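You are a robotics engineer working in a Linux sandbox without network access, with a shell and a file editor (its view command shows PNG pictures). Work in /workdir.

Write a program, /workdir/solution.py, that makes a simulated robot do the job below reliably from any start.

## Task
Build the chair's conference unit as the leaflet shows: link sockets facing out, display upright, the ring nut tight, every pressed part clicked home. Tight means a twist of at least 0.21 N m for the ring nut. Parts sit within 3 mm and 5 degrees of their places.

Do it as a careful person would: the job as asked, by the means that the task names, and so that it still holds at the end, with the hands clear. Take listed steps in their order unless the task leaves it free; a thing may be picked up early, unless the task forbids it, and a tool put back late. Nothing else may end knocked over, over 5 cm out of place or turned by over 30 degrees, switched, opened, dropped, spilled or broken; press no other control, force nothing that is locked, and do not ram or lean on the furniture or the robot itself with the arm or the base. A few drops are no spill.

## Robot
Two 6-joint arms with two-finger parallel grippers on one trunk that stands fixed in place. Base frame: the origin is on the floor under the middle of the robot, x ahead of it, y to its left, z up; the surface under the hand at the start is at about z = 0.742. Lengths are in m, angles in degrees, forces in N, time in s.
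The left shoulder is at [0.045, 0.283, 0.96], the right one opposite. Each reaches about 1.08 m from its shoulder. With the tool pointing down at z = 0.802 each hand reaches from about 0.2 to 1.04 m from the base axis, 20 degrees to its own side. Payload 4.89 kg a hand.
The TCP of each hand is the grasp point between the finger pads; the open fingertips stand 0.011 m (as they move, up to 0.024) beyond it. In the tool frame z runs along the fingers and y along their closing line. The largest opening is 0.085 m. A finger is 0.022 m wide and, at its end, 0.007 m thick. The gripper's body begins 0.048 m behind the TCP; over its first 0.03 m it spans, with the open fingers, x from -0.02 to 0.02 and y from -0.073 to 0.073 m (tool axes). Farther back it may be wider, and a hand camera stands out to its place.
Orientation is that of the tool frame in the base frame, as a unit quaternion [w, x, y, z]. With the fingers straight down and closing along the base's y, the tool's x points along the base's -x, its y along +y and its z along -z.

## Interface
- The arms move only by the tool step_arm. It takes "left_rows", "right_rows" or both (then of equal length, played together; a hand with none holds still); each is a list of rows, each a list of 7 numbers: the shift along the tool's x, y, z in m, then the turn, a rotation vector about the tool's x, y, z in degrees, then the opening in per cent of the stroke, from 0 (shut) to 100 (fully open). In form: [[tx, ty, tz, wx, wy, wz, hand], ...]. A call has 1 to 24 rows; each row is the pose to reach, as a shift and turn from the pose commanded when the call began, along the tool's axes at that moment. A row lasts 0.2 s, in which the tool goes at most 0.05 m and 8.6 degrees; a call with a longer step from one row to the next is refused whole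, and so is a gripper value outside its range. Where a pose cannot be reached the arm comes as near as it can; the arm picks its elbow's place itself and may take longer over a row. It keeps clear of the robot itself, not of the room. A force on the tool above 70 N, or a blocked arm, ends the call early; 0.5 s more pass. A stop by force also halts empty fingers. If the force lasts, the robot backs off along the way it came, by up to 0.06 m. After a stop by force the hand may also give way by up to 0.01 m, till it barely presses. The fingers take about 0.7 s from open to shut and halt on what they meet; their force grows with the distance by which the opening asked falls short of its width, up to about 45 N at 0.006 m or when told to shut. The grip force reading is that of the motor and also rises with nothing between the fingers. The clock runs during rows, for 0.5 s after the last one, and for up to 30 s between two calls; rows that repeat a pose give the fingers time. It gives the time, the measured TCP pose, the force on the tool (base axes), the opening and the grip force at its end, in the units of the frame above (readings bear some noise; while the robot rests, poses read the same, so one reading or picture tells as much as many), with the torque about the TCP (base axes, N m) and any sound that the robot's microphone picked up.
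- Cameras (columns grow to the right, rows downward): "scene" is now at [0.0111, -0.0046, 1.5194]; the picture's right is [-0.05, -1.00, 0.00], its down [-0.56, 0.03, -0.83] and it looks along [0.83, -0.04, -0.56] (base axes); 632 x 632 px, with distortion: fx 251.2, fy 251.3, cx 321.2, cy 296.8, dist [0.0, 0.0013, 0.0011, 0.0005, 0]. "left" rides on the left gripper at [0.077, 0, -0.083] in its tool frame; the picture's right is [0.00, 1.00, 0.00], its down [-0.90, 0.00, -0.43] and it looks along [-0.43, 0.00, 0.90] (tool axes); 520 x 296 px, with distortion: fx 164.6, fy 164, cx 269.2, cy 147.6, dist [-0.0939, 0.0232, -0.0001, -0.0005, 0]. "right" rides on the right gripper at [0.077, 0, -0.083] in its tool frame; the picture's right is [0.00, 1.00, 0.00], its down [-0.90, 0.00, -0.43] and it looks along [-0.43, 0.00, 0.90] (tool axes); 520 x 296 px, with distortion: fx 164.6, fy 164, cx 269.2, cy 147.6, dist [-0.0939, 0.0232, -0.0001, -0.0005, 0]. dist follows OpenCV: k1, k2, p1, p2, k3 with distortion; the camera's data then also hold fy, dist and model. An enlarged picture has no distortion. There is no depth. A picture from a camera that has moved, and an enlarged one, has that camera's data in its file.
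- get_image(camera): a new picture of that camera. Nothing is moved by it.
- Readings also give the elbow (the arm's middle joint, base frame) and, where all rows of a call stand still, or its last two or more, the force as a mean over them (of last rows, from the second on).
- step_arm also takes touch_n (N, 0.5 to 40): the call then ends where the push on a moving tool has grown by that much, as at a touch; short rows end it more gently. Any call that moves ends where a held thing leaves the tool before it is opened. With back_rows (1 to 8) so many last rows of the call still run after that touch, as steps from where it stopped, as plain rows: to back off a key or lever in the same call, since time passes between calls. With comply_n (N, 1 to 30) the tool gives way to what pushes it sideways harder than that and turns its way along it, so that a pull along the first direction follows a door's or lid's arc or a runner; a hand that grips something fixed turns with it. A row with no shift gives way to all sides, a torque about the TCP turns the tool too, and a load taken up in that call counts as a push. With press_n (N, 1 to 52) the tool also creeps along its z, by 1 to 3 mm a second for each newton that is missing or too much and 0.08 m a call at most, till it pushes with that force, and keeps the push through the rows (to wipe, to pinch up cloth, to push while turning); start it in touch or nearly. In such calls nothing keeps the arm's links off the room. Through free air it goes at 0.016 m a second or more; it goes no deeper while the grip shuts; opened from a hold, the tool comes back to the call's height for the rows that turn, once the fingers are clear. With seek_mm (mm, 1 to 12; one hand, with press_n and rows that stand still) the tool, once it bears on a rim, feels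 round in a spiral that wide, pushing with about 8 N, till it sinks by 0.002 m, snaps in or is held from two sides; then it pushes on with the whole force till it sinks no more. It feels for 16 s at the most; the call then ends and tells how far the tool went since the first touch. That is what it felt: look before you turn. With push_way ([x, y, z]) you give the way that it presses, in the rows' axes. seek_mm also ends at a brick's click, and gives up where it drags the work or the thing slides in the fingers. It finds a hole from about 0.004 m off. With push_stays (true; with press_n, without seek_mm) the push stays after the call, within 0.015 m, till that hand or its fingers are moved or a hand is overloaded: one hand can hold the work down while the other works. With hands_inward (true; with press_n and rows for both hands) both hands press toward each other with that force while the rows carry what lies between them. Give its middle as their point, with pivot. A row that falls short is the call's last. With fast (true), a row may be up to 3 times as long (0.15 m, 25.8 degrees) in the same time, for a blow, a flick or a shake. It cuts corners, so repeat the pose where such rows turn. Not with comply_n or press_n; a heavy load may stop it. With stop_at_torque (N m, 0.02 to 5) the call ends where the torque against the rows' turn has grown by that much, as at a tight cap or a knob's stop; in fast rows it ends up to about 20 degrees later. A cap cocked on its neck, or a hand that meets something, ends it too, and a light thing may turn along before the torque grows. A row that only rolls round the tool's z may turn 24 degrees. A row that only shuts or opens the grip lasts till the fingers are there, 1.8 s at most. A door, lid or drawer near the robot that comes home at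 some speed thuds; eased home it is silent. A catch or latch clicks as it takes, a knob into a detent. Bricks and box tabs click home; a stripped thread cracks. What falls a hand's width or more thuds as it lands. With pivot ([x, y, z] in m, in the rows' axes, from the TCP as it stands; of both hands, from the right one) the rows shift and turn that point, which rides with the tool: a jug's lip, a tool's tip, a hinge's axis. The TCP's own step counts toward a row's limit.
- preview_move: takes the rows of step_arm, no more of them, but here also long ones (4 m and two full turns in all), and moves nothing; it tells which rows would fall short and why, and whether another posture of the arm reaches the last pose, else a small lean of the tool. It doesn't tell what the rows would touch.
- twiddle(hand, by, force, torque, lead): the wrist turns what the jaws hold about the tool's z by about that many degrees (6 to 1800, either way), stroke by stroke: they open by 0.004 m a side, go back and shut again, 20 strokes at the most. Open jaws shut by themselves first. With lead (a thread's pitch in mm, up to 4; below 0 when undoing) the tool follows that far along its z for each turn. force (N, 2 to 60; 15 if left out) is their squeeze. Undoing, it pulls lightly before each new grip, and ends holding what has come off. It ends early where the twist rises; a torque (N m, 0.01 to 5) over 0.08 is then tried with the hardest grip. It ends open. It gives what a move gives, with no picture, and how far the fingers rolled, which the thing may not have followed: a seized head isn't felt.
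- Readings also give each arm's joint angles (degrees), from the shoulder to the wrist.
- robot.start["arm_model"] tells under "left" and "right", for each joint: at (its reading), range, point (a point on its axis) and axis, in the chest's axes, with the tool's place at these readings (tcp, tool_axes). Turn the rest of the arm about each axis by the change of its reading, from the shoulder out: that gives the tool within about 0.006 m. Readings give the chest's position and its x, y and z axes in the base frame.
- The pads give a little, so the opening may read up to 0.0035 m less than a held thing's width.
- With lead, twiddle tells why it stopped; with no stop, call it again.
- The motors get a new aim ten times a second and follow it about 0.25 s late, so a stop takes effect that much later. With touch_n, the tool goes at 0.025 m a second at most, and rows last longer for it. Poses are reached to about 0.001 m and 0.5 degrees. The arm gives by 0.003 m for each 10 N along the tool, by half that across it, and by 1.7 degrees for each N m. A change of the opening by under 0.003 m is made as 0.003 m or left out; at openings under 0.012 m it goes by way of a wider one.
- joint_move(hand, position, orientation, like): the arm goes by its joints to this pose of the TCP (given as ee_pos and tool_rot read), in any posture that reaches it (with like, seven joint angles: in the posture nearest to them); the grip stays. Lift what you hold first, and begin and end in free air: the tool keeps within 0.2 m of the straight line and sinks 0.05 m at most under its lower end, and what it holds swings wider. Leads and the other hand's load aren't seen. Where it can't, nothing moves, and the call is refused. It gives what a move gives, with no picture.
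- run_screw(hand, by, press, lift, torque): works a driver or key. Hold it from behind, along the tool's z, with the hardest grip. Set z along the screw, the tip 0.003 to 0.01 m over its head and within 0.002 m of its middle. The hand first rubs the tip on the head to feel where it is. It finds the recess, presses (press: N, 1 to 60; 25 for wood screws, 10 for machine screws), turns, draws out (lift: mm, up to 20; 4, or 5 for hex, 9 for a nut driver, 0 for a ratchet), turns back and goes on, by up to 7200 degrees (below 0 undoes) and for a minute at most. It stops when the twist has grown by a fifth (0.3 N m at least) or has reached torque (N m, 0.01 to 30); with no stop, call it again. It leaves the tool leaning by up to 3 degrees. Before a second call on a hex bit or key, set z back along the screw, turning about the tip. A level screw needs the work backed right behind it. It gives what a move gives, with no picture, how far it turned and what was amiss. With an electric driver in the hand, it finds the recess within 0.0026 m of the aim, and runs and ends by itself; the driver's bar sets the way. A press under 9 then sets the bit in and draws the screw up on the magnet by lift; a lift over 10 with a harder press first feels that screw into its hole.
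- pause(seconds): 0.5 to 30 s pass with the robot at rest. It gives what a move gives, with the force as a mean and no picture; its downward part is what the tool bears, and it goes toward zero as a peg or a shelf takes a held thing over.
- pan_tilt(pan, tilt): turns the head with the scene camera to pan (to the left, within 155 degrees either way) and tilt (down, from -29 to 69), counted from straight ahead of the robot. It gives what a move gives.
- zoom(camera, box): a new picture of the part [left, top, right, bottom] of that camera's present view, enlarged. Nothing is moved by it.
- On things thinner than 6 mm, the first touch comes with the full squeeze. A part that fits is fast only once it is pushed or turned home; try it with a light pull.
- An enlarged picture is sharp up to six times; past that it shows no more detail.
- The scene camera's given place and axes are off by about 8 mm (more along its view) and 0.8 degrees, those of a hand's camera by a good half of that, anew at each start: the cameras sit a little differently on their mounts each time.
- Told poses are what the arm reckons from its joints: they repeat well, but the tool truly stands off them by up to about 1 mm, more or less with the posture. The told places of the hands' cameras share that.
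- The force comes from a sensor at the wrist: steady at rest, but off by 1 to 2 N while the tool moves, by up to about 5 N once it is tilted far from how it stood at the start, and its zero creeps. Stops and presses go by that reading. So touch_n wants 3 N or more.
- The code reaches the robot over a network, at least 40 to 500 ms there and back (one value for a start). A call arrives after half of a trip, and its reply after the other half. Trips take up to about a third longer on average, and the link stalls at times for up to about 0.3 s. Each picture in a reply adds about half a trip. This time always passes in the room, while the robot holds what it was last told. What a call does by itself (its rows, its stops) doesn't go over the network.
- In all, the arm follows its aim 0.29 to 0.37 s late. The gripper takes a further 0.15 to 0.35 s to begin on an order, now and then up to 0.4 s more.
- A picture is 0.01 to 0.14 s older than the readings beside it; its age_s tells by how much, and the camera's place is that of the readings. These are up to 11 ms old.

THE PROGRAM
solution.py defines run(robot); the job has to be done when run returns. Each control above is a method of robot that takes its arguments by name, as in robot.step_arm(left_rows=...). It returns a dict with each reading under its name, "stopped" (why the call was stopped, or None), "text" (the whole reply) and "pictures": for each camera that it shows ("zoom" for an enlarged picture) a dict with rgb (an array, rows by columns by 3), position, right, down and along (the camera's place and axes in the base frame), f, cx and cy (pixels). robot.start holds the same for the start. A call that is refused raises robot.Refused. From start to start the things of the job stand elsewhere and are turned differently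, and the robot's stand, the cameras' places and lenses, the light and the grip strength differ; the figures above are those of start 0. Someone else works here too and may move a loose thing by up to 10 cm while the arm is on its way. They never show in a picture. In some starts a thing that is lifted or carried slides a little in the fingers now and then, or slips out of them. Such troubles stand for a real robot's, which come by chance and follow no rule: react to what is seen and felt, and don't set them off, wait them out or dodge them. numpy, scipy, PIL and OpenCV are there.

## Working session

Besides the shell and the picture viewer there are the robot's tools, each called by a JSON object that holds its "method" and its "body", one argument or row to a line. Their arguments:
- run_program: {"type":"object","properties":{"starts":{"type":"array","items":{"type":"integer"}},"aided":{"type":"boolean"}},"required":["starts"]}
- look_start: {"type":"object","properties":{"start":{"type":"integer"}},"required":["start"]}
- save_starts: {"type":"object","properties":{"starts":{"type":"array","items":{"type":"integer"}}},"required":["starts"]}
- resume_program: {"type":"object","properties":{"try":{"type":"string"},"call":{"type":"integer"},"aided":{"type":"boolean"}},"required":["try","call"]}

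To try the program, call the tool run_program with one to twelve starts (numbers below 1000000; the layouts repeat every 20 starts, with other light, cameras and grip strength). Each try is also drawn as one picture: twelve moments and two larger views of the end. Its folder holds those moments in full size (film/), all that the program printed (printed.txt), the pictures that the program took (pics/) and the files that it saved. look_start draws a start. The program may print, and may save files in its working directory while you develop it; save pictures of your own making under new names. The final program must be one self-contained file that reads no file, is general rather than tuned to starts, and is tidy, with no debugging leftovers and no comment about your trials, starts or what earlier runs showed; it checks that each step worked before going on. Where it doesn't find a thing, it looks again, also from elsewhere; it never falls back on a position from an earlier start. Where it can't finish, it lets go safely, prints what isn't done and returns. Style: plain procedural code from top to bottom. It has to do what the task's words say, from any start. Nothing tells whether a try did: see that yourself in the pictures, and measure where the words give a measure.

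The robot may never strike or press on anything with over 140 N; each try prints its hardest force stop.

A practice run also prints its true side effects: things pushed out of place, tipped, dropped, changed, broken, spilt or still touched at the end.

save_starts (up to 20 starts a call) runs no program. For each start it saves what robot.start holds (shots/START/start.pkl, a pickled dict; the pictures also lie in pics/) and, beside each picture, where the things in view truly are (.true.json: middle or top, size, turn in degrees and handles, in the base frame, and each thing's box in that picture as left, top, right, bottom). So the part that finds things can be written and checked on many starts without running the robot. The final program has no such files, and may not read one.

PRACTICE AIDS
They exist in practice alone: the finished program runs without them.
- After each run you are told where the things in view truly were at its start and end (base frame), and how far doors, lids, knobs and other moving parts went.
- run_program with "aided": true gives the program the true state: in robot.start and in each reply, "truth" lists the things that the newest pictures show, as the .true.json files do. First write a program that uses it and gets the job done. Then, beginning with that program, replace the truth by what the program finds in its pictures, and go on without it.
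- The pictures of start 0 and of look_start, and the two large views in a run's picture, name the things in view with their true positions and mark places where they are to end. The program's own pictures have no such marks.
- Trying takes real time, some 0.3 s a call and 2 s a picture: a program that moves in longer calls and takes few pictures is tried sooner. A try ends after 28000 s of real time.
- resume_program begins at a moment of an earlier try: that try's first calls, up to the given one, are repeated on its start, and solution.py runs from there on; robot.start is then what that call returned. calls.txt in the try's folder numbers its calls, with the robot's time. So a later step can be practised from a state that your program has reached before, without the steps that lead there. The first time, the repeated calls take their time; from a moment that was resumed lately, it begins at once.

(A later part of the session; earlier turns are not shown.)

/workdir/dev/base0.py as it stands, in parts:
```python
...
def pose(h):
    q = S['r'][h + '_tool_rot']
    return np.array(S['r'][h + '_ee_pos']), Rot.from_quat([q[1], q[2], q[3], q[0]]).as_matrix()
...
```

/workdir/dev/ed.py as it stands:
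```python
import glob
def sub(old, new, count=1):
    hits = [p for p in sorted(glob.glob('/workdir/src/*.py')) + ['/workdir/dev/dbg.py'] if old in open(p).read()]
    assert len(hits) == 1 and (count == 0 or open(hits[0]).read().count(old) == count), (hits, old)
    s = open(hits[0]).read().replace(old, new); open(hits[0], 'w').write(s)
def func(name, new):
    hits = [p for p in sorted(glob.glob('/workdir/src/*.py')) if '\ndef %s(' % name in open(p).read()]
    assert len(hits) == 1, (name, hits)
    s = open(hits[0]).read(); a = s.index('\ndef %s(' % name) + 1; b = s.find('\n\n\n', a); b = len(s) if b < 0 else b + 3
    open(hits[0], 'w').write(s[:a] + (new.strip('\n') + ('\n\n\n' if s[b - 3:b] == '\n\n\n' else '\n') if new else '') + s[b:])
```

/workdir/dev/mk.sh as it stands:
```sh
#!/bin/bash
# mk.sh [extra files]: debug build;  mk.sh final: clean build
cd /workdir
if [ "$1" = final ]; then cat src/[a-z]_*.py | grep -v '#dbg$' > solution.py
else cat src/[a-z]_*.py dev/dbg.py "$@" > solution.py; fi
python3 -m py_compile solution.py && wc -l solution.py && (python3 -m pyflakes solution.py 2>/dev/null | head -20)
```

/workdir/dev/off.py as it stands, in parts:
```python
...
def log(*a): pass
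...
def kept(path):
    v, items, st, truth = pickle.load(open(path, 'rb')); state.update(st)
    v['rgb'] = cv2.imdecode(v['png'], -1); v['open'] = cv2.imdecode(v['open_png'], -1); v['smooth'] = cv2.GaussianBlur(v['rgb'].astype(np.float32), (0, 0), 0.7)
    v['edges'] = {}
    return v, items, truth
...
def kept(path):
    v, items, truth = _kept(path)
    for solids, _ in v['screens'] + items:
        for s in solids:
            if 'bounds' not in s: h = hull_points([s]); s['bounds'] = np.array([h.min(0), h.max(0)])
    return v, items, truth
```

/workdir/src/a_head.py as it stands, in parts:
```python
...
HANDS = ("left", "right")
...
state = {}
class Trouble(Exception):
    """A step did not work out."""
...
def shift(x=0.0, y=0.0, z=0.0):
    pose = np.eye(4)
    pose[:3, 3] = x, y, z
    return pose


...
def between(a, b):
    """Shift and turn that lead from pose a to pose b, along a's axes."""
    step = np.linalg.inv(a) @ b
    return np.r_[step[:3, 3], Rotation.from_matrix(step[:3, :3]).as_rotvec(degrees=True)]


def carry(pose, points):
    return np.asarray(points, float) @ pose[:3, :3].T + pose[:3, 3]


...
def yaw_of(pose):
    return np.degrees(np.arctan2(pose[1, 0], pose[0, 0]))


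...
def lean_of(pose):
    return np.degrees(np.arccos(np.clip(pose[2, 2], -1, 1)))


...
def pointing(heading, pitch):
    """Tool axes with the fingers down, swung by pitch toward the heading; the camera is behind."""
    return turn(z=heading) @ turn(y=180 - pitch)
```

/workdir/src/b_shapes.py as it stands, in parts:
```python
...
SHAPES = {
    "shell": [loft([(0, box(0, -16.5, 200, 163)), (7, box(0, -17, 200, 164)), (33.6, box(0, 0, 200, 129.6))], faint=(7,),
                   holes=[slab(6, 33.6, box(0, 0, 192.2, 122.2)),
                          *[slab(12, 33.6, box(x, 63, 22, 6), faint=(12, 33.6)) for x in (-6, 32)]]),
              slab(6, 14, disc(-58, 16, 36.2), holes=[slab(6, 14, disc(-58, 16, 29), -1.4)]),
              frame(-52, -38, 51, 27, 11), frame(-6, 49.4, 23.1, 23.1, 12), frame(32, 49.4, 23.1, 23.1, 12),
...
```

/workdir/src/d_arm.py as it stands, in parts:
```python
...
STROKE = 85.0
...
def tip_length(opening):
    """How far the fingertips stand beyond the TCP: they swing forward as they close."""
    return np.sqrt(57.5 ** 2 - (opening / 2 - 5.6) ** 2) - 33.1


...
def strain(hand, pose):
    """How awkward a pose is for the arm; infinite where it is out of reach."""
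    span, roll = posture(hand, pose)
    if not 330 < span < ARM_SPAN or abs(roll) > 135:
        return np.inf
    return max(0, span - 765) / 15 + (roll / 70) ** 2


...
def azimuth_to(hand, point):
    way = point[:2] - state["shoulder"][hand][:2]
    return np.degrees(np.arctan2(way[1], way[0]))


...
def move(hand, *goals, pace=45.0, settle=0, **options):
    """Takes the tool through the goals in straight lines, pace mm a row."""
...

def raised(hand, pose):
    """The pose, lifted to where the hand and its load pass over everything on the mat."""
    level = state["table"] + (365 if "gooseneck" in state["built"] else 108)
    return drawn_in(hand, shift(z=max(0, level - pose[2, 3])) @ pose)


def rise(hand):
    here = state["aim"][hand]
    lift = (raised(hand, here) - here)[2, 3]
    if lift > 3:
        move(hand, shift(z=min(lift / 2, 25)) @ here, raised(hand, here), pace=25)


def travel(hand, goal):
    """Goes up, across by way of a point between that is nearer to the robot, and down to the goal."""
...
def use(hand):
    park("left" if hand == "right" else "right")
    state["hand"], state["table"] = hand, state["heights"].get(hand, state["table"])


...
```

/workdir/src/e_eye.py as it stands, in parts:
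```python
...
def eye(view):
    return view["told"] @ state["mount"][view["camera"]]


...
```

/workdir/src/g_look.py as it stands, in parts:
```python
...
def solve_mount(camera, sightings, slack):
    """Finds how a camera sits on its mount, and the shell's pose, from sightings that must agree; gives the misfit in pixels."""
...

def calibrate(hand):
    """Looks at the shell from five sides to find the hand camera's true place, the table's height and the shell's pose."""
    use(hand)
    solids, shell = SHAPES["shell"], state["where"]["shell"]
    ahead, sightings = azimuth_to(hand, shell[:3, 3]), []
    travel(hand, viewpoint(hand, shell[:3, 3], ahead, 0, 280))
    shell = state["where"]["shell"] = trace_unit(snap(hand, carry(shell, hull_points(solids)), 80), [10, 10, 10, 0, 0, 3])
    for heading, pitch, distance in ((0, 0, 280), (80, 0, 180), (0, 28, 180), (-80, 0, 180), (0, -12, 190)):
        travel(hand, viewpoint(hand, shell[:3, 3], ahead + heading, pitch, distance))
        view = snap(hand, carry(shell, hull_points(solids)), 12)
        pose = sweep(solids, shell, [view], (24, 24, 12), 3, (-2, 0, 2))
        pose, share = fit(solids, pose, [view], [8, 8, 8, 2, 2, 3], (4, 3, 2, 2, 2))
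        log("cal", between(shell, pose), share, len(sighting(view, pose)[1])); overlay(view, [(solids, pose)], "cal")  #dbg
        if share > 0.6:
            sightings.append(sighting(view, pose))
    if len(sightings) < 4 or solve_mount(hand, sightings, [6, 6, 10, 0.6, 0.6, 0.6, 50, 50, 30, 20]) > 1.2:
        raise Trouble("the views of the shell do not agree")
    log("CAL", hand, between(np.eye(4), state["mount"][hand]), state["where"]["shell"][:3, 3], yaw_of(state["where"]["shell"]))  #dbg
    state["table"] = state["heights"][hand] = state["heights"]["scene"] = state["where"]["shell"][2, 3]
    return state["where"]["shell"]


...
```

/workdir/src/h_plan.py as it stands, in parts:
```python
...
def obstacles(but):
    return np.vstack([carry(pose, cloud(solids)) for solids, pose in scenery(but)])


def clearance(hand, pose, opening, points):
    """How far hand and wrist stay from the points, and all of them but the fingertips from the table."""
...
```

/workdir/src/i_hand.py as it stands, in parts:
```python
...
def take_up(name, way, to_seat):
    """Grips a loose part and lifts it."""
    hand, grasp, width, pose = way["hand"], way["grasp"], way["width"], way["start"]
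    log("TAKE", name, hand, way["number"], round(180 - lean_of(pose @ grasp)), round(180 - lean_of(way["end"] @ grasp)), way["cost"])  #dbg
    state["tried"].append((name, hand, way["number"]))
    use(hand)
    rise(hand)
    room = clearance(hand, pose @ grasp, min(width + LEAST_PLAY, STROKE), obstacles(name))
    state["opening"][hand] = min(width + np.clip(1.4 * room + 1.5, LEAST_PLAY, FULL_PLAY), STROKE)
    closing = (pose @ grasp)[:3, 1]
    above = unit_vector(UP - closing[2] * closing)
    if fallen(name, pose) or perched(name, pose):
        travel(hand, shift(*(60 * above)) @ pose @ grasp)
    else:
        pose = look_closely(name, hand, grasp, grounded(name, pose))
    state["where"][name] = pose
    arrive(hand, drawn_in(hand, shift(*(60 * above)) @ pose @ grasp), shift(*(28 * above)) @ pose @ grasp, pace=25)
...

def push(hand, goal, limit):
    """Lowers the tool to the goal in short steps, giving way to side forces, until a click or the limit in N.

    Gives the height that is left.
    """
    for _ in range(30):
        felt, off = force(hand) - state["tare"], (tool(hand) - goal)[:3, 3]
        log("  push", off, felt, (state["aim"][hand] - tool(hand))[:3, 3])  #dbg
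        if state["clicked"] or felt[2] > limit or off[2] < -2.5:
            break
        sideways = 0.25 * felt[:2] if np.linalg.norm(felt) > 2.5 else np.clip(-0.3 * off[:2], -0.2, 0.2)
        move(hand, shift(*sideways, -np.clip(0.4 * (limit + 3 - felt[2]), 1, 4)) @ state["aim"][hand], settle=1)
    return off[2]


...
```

```bash
cd /workdir && export OMP_NUM_THREADS=1 && cp -r src old/src_031 && python3 - <<'EOF'
exec(open('dev/ed.py').read())
s = open('src/i_hand.py').read(); a = s.index('def push('); text = s[a:s.index('\n\n\n', a)]
func('push', '')
sub('''def raised(hand, pose):''', text + '''


def raised(hand, pose):''')
sub('''def calibrate(hand):
    """Looks at the shell from five sides to find the hand camera's true place, the table's height and the shell's pose."""''',
'''def feel_floor(hand):
    """How much higher than seen the shut fingertips feel the shell's floor; nothing where they cannot reach it."""
    spot = carry(state["where"]["shell"], [28, -17, 6])
    goals = [shift(*spot) @ shift(z=11 * np.sin(np.radians(pitch))) @ pointing(azimuth_to(hand, spot), pitch)
             @ shift(z=-tip_length(0)) for pitch in range(0, 26, 5)]
    goal = next((goal for goal in goals if strain(hand, shift(z=40) @ goal) < 2.5), None)
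    if goal is None:
        return 0.0
    state["opening"][hand], state["clicked"] = 0, False
    travel(hand, shift(z=40) @ goal)
    move(hand, shift(z=6) @ goal, pace=5, settle=2, touch_n=10)
    higher = push(hand, shift(z=-3) @ goal, 4) - 3
    log("FELT", hand, round(180 - lean_of(goal)), higher, spot[2] - 6 + higher)  #dbg
    rise(hand)
    state["opening"][hand] = STROKE
    if abs(higher) > 5:
        raise Trouble("the shell is not where it was seen")
    return higher


def calibrate(hand):
    """Looks at the shell from five sides and touches it, to find its pose, the table's height and the hand camera's true place."""''')
sub('''        raise Trouble("the views of the shell do not agree")
''','''        raise Trouble("the views of the shell do not agree")
    log("SEEN", hand, between(np.eye(4), state["mount"][hand]), state["where"]["shell"][:3, 3], yaw_of(state["where"]["shell"]))  #dbg
    state["where"]["shell"] = shift(z=feel_floor(hand)) @ state["where"]["shell"]
    solve_mount(hand, sightings, [6, 6, 10, 0.6, 0.6, 0.6, 50, 50, 0.02, 20])
''')
sub('''    use(hand)
    solids, shell = SHAPES["shell"], state["where"]["shell"]
''','''    use(hand)
    state["opening"][hand] = STROKE
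    solids, shell = SHAPES["shell"], state["where"]["shell"]
''')
EOF
cat > dev/x7.py <<'EOF'

def remember_unit():
    print("".join(l[12:] for l in open("log.txt") if "FELT" in l or "TROUBLE" in l), end="")
    raise SystemError
_run = run
def run(robot):
    with suppress(SystemError): _run(robot)
EOF
python3 - <<'EOF'
exec(open('/workdir/dev/off.py').read())
done=set()
for R in sorted(glob.glob('runs/02[4-6]_*')):
    n=int(R.split('start')[1])%20
    if n in done: continue
    done.add(n); kept(sorted(glob.glob(R+'/v_*_things.pkl'))[0]); out=[]
    for hand in HANDS:
        spot = carry(state["where"]["shell"], [28, -17, 6])
        goals = [shift(*spot) @ shift(z=11 * np.sin(np.radians(pitch))) @ pointing(azimuth_to(hand, spot), pitch) @ shift(z=-tip_length(0)) for pitch in range(0, 26, 5)]
        goal = next((goal for goal in goals if strain(hand, shift(z=40) @ goal) < 2.5), None)
        pts = obstacles(None); pts = pts[pts[:,2] > spot[2] + 1]
        out.append(None if goal is None else (round(180-lean_of(goal)), round(float(clearance(hand, goal, 0, pts)),1)))
    print(n, out, end='; ')
EOF
bash dev/mk.sh dev/x7.py
```

```text
0 [(0, 10.0), (0, 10.0)]; 1 [(0, 10.0), (5, 10.0)]; 2 [(0, 10.0), (10, 9.7)]; 3 [(0, 10.0), (5, 10.0)]; 4 [(0, 10.0), (15, 8.8)]; 5 [(0, 10.0), (0, 10.0)]; 6 [(10, 10.0), (5, 10.0)]; 7 [(0, 10.0), None]; 8 [(0, 10.0), (15, 10.0)]; 9 [(5, 10.0), (5, 10.0)]; 10 [(10, 10.0), (0, 10.0)]; 11 [(0, 10.0), (10, 10.0)]; 12 [(0, 10.0), (20, 6.1)]; 13 [(5, 10.0), (5, 10.0)]; 14 [(10, 10.0), (0, 10.0)]; 15 [(0, 10.0), (15, 8.1)]; 16 [(5, 10.0), (0, 10.0)]; 17 [(0, 10.0), None]; 18 [(0, 10.0), (25, 4.0)]; 19 [(10, 10.0), (5, 10.0)]; 1936 solution.py
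```

```bash
cd /workdir && grep -E " CAL .* 74[45]\.[0-9]+ *\]" runs/02[4-7]_*/log.txt runs/031_*/log.txt | cut -c1-150
```

```text
runs/024_start104/log.txt:  50   85.6 CAL right [ 3.05  0.2  -8.4  -0.75  0.01 -0.06] [873.83 143.71 744.76] -82.88
runs/024_start107/log.txt:  52   89.7 CAL right [-1.99  2.37 -2.75  0.26 -0.01 -0.42] [842.34 384.96 744.64] -82.16
runs/026_start4507/log.txt:  52   84.3 CAL right [-0.07  0.66 -3.18  0.33  0.02 -0.35] [842.11 385.53 745.32] -82.23
runs/027_start158/log.txt:  52   84.8 CAL right [ 2.32  0.92 -4.74  0.24 -1.01  0.02] [870.69 231.95 744.93] -80.32
```

{"method": "run_program", "body": {
  "starts": [204,219,135,6639,138],
  "aided": true
}}

```text
start 204: the program ran to its end; ended at 152 s after 94 calls; force stops 0; side effects: none; picture: runs/032_start204/film.png
truly, at the start (base frame, m): unit shell middle [0.856, 0.142, 0.768], turned -83.0 degrees; steel ballast middle [0.907, -0.055, 0.753], turned -91.0 degrees; main board middle [0.751, 0.338, 0.751], turned -109.0 degrees; link socket block middle [0.922, -0.113, 0.752], turned -82.0 degrees; link socket block middle [0.928, -0.171, 0.752], turned -116.0 degrees; loudspeaker driver middle [0.959, -0.25, 0.757], turned -106.0 degrees; top cover middle [0.964, 0.407, 0.753], turned -90.0 degrees; display module middle [0.842, 0.501, 0.749], turned -113.0 degrees; ring nut middle [0.816, -0.023, 0.747], turned -83.0 degrees; speaker grille middle [0.84, -0.111, 0.749], turned -93.0 degrees; green vote key middle [0.701, -0.093, 0.748], turned -115.0 degrees; yellow vote key middle [0.771, -0.138, 0.748], turned -115.0 degrees; orange vote key middle [0.753, 0.006, 0.748], turned -99.0 degrees; blue priority key middle [0.819, -0.171, 0.748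], turned -66.0 degrees; red talk key middle [0.702, -0.147, 0.748], turned -74.0 degrees; volume knob middle [0.903, -0.246, 0.75], turned -69.0 degrees
truly, at the end (base frame, m): unit shell middle [0.807, 0.165, 0.768], turned -84.0 degrees; steel ballast middle [0.907, -0.055, 0.753], turned -91.0 degrees; main board middle [0.751, 0.338, 0.751], turned -109.0 degrees; link socket block middle [0.922, -0.113, 0.752], turned -82.0 degrees; link socket block middle [0.928, -0.171, 0.752], turned -116.0 degrees; loudspeaker driver middle [0.959, -0.25, 0.757], turned -106.0 degrees; top cover middle [0.964, 0.407, 0.753], turned -90.0 degrees; display module middle [0.842, 0.501, 0.749], turned -113.0 degrees; ring nut middle [0.816, -0.023, 0.747], turned -83.0 degrees; speaker grille middle [0.84, -0.111, 0.749], turned -93.0 degrees; green vote key middle [0.701, -0.093, 0.748], turned -115.0 degrees; yellow vote key middle [0.771, -0.138, 0.748], turned -115.0 degrees; orange vote key middle [0.753, 0.006, 0.748], turned -99.0 degrees; blue priority key middle [0.819, -0.171, 0.748], turned -66.0 degrees; red talk key middle [0.702, -0.147, 0.748], turned -74.0 degrees; volume knob middle [0.903, -0.246, 0.75], turned -69.0 degrees
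Trouble: the views of the shell do not agree
TROUBLE the views of the shell do not agree
FELT left 0 -0.69 741.57
FELT right 10 -0.27 741.43

start 219: the program ran to its end; ended at 119 s after 65 calls; force stops 0; side effects: none; picture: runs/032_start219/film.png
truly, at the start (base frame, m): unit shell middle [0.886, 0.012, 0.768], turned -88.0 degrees; steel ballast middle [0.907, -0.172, 0.753], turned -97.0 degrees; main board middle [0.742, 0.237, 0.751], turned -96.0 degrees; link socket block middle [0.909, -0.277, 0.752], turned -63.0 degrees; link socket block middle [0.973, -0.305, 0.752], turned -79.0 degrees; loudspeaker driver middle [0.959, -0.431, 0.757], turned -132.0 degrees; top cover middle [0.961, 0.245, 0.753], turned -107.0 degrees; display module middle [0.818, 0.378, 0.749], turned -125.0 degrees; ring nut middle [0.843, -0.14, 0.747], turned -100.0 degrees; speaker grille middle [0.824, -0.263, 0.749], turned -111.0 degrees; green vote key middle [0.723, -0.164, 0.748], turned -70.0 degrees; yellow vote key middle [0.763, -0.223, 0.748], turned -87.0 degrees; orange vote key middle [0.844, -0.197, 0.748], turned -123.0 degrees; blue priority key middle [0.699, -0.216, 0.748], turned -103.0 degrees; red talk key middle [0.685, -0.302, 0.748], turned -95.0 degrees; volume knob middle [0.799, -0.327, 0.75], turned -122.0 degrees
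truly, at the end (base frame, m): unit shell middle [0.886, 0.012, 0.768], turned -88.0 degrees; steel ballast middle [0.907, -0.172, 0.753], turned -97.0 degrees; main board middle [0.742, 0.237, 0.751], turned -96.0 degrees; link socket block middle [0.909, -0.277, 0.752], turned -63.0 degrees; link socket block middle [0.973, -0.305, 0.752], turned -79.0 degrees; loudspeaker driver middle [0.959, -0.431, 0.757], turned -132.0 degrees; top cover middle [0.961, 0.245, 0.753], turned -107.0 degrees; display module middle [0.818, 0.378, 0.749], turned -125.0 degrees; ring nut middle [0.843, -0.14, 0.747], turned -100.0 degrees; speaker grille middle [0.824, -0.263, 0.749], turned -111.0 degrees; green vote key middle [0.723, -0.164, 0.748], turned -70.0 degrees; yellow vote key middle [0.763, -0.223, 0.748], turned -87.0 degrees; orange vote key middle [0.844, -0.197, 0.748], turned -123.0 degrees; blue priority key middle [0.699, -0.216, 0.748], turned -103.0 degrees; red talk key middle [0.685, -0.302, 0.748], turned -95.0 degrees; volume knob middle [0.799, -0.327, 0.75], turned -122.0 degrees
FELT left 10 0.40 741.63
FELT right 5 -1.49 742.01

start 135: the program ran to its end; ended at 252 s after 128 calls; force stops 0; side effects: none; picture: runs/032_start135/film.png
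truly, at the start (base frame, m): unit shell middle [0.865, 0.156, 0.768], turned -91.0 degrees; steel ballast middle [0.939, -0.022, 0.753], turned -48.0 degrees; main board middle [0.662, 0.309, 0.751], turned -82.0 degrees; link socket block middle [0.88, -0.023, 0.752], turned -57.0 degrees; link socket block middle [0.964, -0.081, 0.752], turned -113.0 degrees; loudspeaker driver middle [1.015, -0.187, 0.757], turned -113.0 degrees; top cover middle [0.912, 0.457, 0.753], turned -63.0 degrees; display module middle [0.685, 0.472, 0.749], turned -54.0 degrees; ring nut middle [0.823, -0.001, 0.747], turned -95.0 degrees; speaker grille middle [0.875, -0.093, 0.749], turned -90.0 degrees; green vote key middle [0.817, -0.075, 0.748], turned -66.0 degrees; yellow vote key middle [0.806, -0.142, 0.748], turned -69.0 degrees; orange vote key middle [0.779, 0.014, 0.748], turned -77.0 degrees; blue priority key middle [0.73, -0.156, 0.748], turned -110.0 degrees; red talk key middle [0.67, -0.154, 0.748], turned -96.0 degrees; volume knob middle [0.732, -0.106, 0.75], turned -76.0 degrees
truly, at the end (base frame, m): unit shell middle [0.881, 0.172, 0.768], turned -92.0 degrees; steel ballast middle [0.939, -0.022, 0.753], turned -48.0 degrees; main board middle [0.662, 0.309, 0.751], turned -82.0 degrees; link socket block middle [0.88, -0.023, 0.752], turned -57.0 degrees; link socket block middle [0.964, -0.081, 0.752], turned -113.0 degrees; loudspeaker driver middle [1.015, -0.187, 0.757], turned -113.0 degrees; top cover middle [0.912, 0.457, 0.753], turned -63.0 degrees; display module middle [0.685, 0.472, 0.749], turned -54.0 degrees; ring nut middle [0.823, -0.001, 0.747], turned -95.0 degrees; speaker grille middle [0.875, -0.093, 0.749], turned -90.0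 degrees; green vote key middle [0.817, -0.075, 0.748], turned -66.0 degrees; yellow vote key middle [0.806, -0.142, 0.748], turned -69.0 degrees; orange vote key middle [0.779, 0.014, 0.748], turned -77.0 degrees; blue priority key middle [0.73, -0.156, 0.748], turned -110.0 degrees; red talk key middle [0.67, -0.154, 0.748], turned -96.0 degrees; volume knob middle [0.732, -0.106, 0.75], turned -76.0 degrees
Trouble: the views of the shell do not agree
FELT left 0 -0.05 740.87
TROUBLE the views of the shell do not agree
FELT left 0 -0.41 740.87
FELT right 20 0.09 741.47

start 6639: the program ran to its end; ended at 120 s after 68 calls; force stops 0; side effects: none; picture: runs/032_start6639/film.png
truly, at the start (base frame, m): unit shell middle [0.886, 0.012, 0.768], turned -88.0 degrees; steel ballast middle [0.907, -0.172, 0.753], turned -97.0 degrees; main board middle [0.742, 0.238, 0.751], turned -96.0 degrees; link socket block middle [0.91, -0.277, 0.752], turned -63.0 degrees; link socket block middle [0.973, -0.305, 0.752], turned -79.0 degrees; loudspeaker driver middle [0.959, -0.43, 0.757], turned -132.0 degrees; top cover middle [0.961, 0.245, 0.753], turned -107.0 degrees; display module middle [0.818, 0.378, 0.749], turned -125.0 degrees; ring nut middle [0.843, -0.14, 0.747], turned -100.0 degrees; speaker grille middle [0.824, -0.263, 0.749], turned -111.0 degrees; green vote key middle [0.723, -0.164, 0.748], turned -70.0 degrees; yellow vote key middle [0.763, -0.223, 0.748], turned -87.0 degrees; orange vote key middle [0.844, -0.197, 0.748], turned -123.0 degrees; blue priority key middle [0.699, -0.215, 0.748], turned -103.0 degrees; red talk key middle [0.685, -0.302, 0.748], turned -95.0 degrees; volume knob middle [0.799, -0.327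, 0.75], turned -122.0 degrees
truly, at the end (base frame, m): unit shell middle [0.886, 0.012, 0.768], turned -88.0 degrees; steel ballast middle [0.907, -0.172, 0.753], turned -97.0 degrees; main board middle [0.742, 0.238, 0.751], turned -96.0 degrees; link socket block middle [0.91, -0.277, 0.752], turned -63.0 degrees; link socket block middle [0.973, -0.305, 0.752], turned -79.0 degrees; loudspeaker driver middle [0.959, -0.43, 0.757], turned -132.0 degrees; top cover middle [0.961, 0.245, 0.753], turned -107.0 degrees; display module middle [0.818, 0.378, 0.749], turned -125.0 degrees; ring nut middle [0.843, -0.14, 0.747], turned -100.0 degrees; speaker grille middle [0.824, -0.263, 0.749], turned -111.0 degrees; green vote key middle [0.723, -0.164, 0.748], turned -70.0 degrees; yellow vote key middle [0.763, -0.223, 0.748], turned -87.0 degrees; orange vote key middle [0.844, -0.197, 0.748], turned -123.0 degrees; blue priority key middle [0.699, -0.215, 0.748], turned -103.0 degrees; red talk key middle [0.685, -0.302, 0.748], turned -95.0 degrees; volume knob middle [0.799, -0.327, 0.75], turned -122.0 degrees
FELT left 10 -0.34 741.63
FELT right 5 -0.96 741.61

start 138: the program ran to its end; ended at 133 s after 66 calls; force stops 0; side effects: none; picture: runs/032_start138/film.png
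truly, at the start (base frame, m): unit shell middle [0.855, 0.229, 0.768], turned -80.0 degrees; steel ballast middle [0.931, 0.064, 0.753], turned -68.0 degrees; main board middle [0.647, 0.422, 0.751], turned -78.0 degrees; link socket block middle [0.975, 0.0, 0.752], turned -31.0 degrees; link socket block middle [0.918, -0.031, 0.752], turned -81.0 degrees; loudspeaker driver middle [0.936, -0.12, 0.757], turned -76.0 degrees; top cover middle [0.834, 0.484, 0.753], turned -93.0 degrees; display module middle [0.667, 0.558, 0.749], turned -91.0 degrees; ring nut middle [0.836, 0.083, 0.747], turned -87.0 degrees; speaker grille middle [0.849, -0.005, 0.749], turned -103.0 degrees; green vote key middle [0.672, 0.077, 0.748], turned -51.0 degrees; yellow vote key middle [0.677, -0.022, 0.748], turned -100.0 degrees; orange vote key middle [0.711, 0.084, 0.748], turned -58.0 degrees; blue priority key middle [0.667, -0.064, 0.748], turned -53.0 degrees; red talk key middle [0.736, -0.196, 0.748], turned -56.0 degrees; volume knob middle [0.835, -0.105, 0.75], turned -61.0 degrees
truly, at the end (base frame, m): unit shell middle [0.855, 0.229, 0.768], turned -80.0 degrees; steel ballast middle [0.931, 0.064, 0.753], turned -68.0 degrees; main board middle [0.647, 0.422, 0.751], turned -78.0 degrees; link socket block middle [0.975, 0.0, 0.752], turned -31.0 degrees; link socket block middle [0.918, -0.031, 0.752], turned -81.0 degrees; loudspeaker driver middle [0.936, -0.12, 0.757], turned -76.0 degrees; top cover middle [0.834, 0.484, 0.753], turned -93.0 degrees; display module middle [0.667, 0.558, 0.749], turned -91.0 degrees; ring nut middle [0.836, 0.083, 0.747], turned -87.0 degrees; speaker grille middle [0.849, -0.005, 0.749], turned -103.0 degrees; green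 vote key middle [0.672, 0.077, 0.748], turned -51.0 degrees; yellow vote key middle [0.677, -0.022, 0.748], turned -100.0 degrees; orange vote key middle [0.711, 0.084, 0.748], turned -58.0 degrees; blue priority key middle [0.667, -0.064, 0.748], turned -53.0 degrees; red talk key middle [0.736, -0.196, 0.748], turned -56.0 degrees; volume knob middle [0.835, -0.105, 0.75], turned -61.0 degrees
FELT left 0 -0.88 742.37
FELT right 25 -0.89 741.89
```

```bash
cd /workdir && grep -E "FELT|trace|TROUBLE|cal " runs/032_start135/log.txt | sed -n 7,16p | cut -c1-110; python3 - <<'EOF'
exec(open('dev/ed.py').read())
sub('''    if abs(higher) > 5:''','''    if not -5.2 < higher < 3.2:''')
sub('''    rise(hand)
    state["opening"][hand] = STROKE
    if not -5.2''','''    rise(hand)
    if not -5.2''')
EOF
bash dev/mk.sh
```

```text
  32   66.1 FELT left 0 -0.05 740.87
  42   73.5 trace scene [-18.58  -5.24  19.41   0.     0.    -0.77] 0.81
  45   86.6 trace right [-0.1   2.33 -7.74 -0.   -0.   -0.91] 0.85
  47   91.6 cal [-0.32 -0.24  0.02  0.05  0.02  0.  ] 0.86 1226
  49   96.5 cal [-20.42  12.09   1.15  -0.46  -0.06   0.2 ] 0.89 945
  52  102.8 cal [-18.22  16.21   1.11  -0.09   0.19  -0.13] 0.85 1074
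  55  109.0 cal [-11.88  18.8    3.63  -0.31   0.48  -0.1 ] 0.87 884
  58  115.2 cal [-17.42  15.34   0.47  -0.02   0.06  -0.13] 0.86 1143
  58  115.2 TROUBLE the views of the shell do not agree
  74  148.0 trace left [ 22.89 -21.19   2.99  -0.    -0.     0.87] 0.93
1928 solution.py
```

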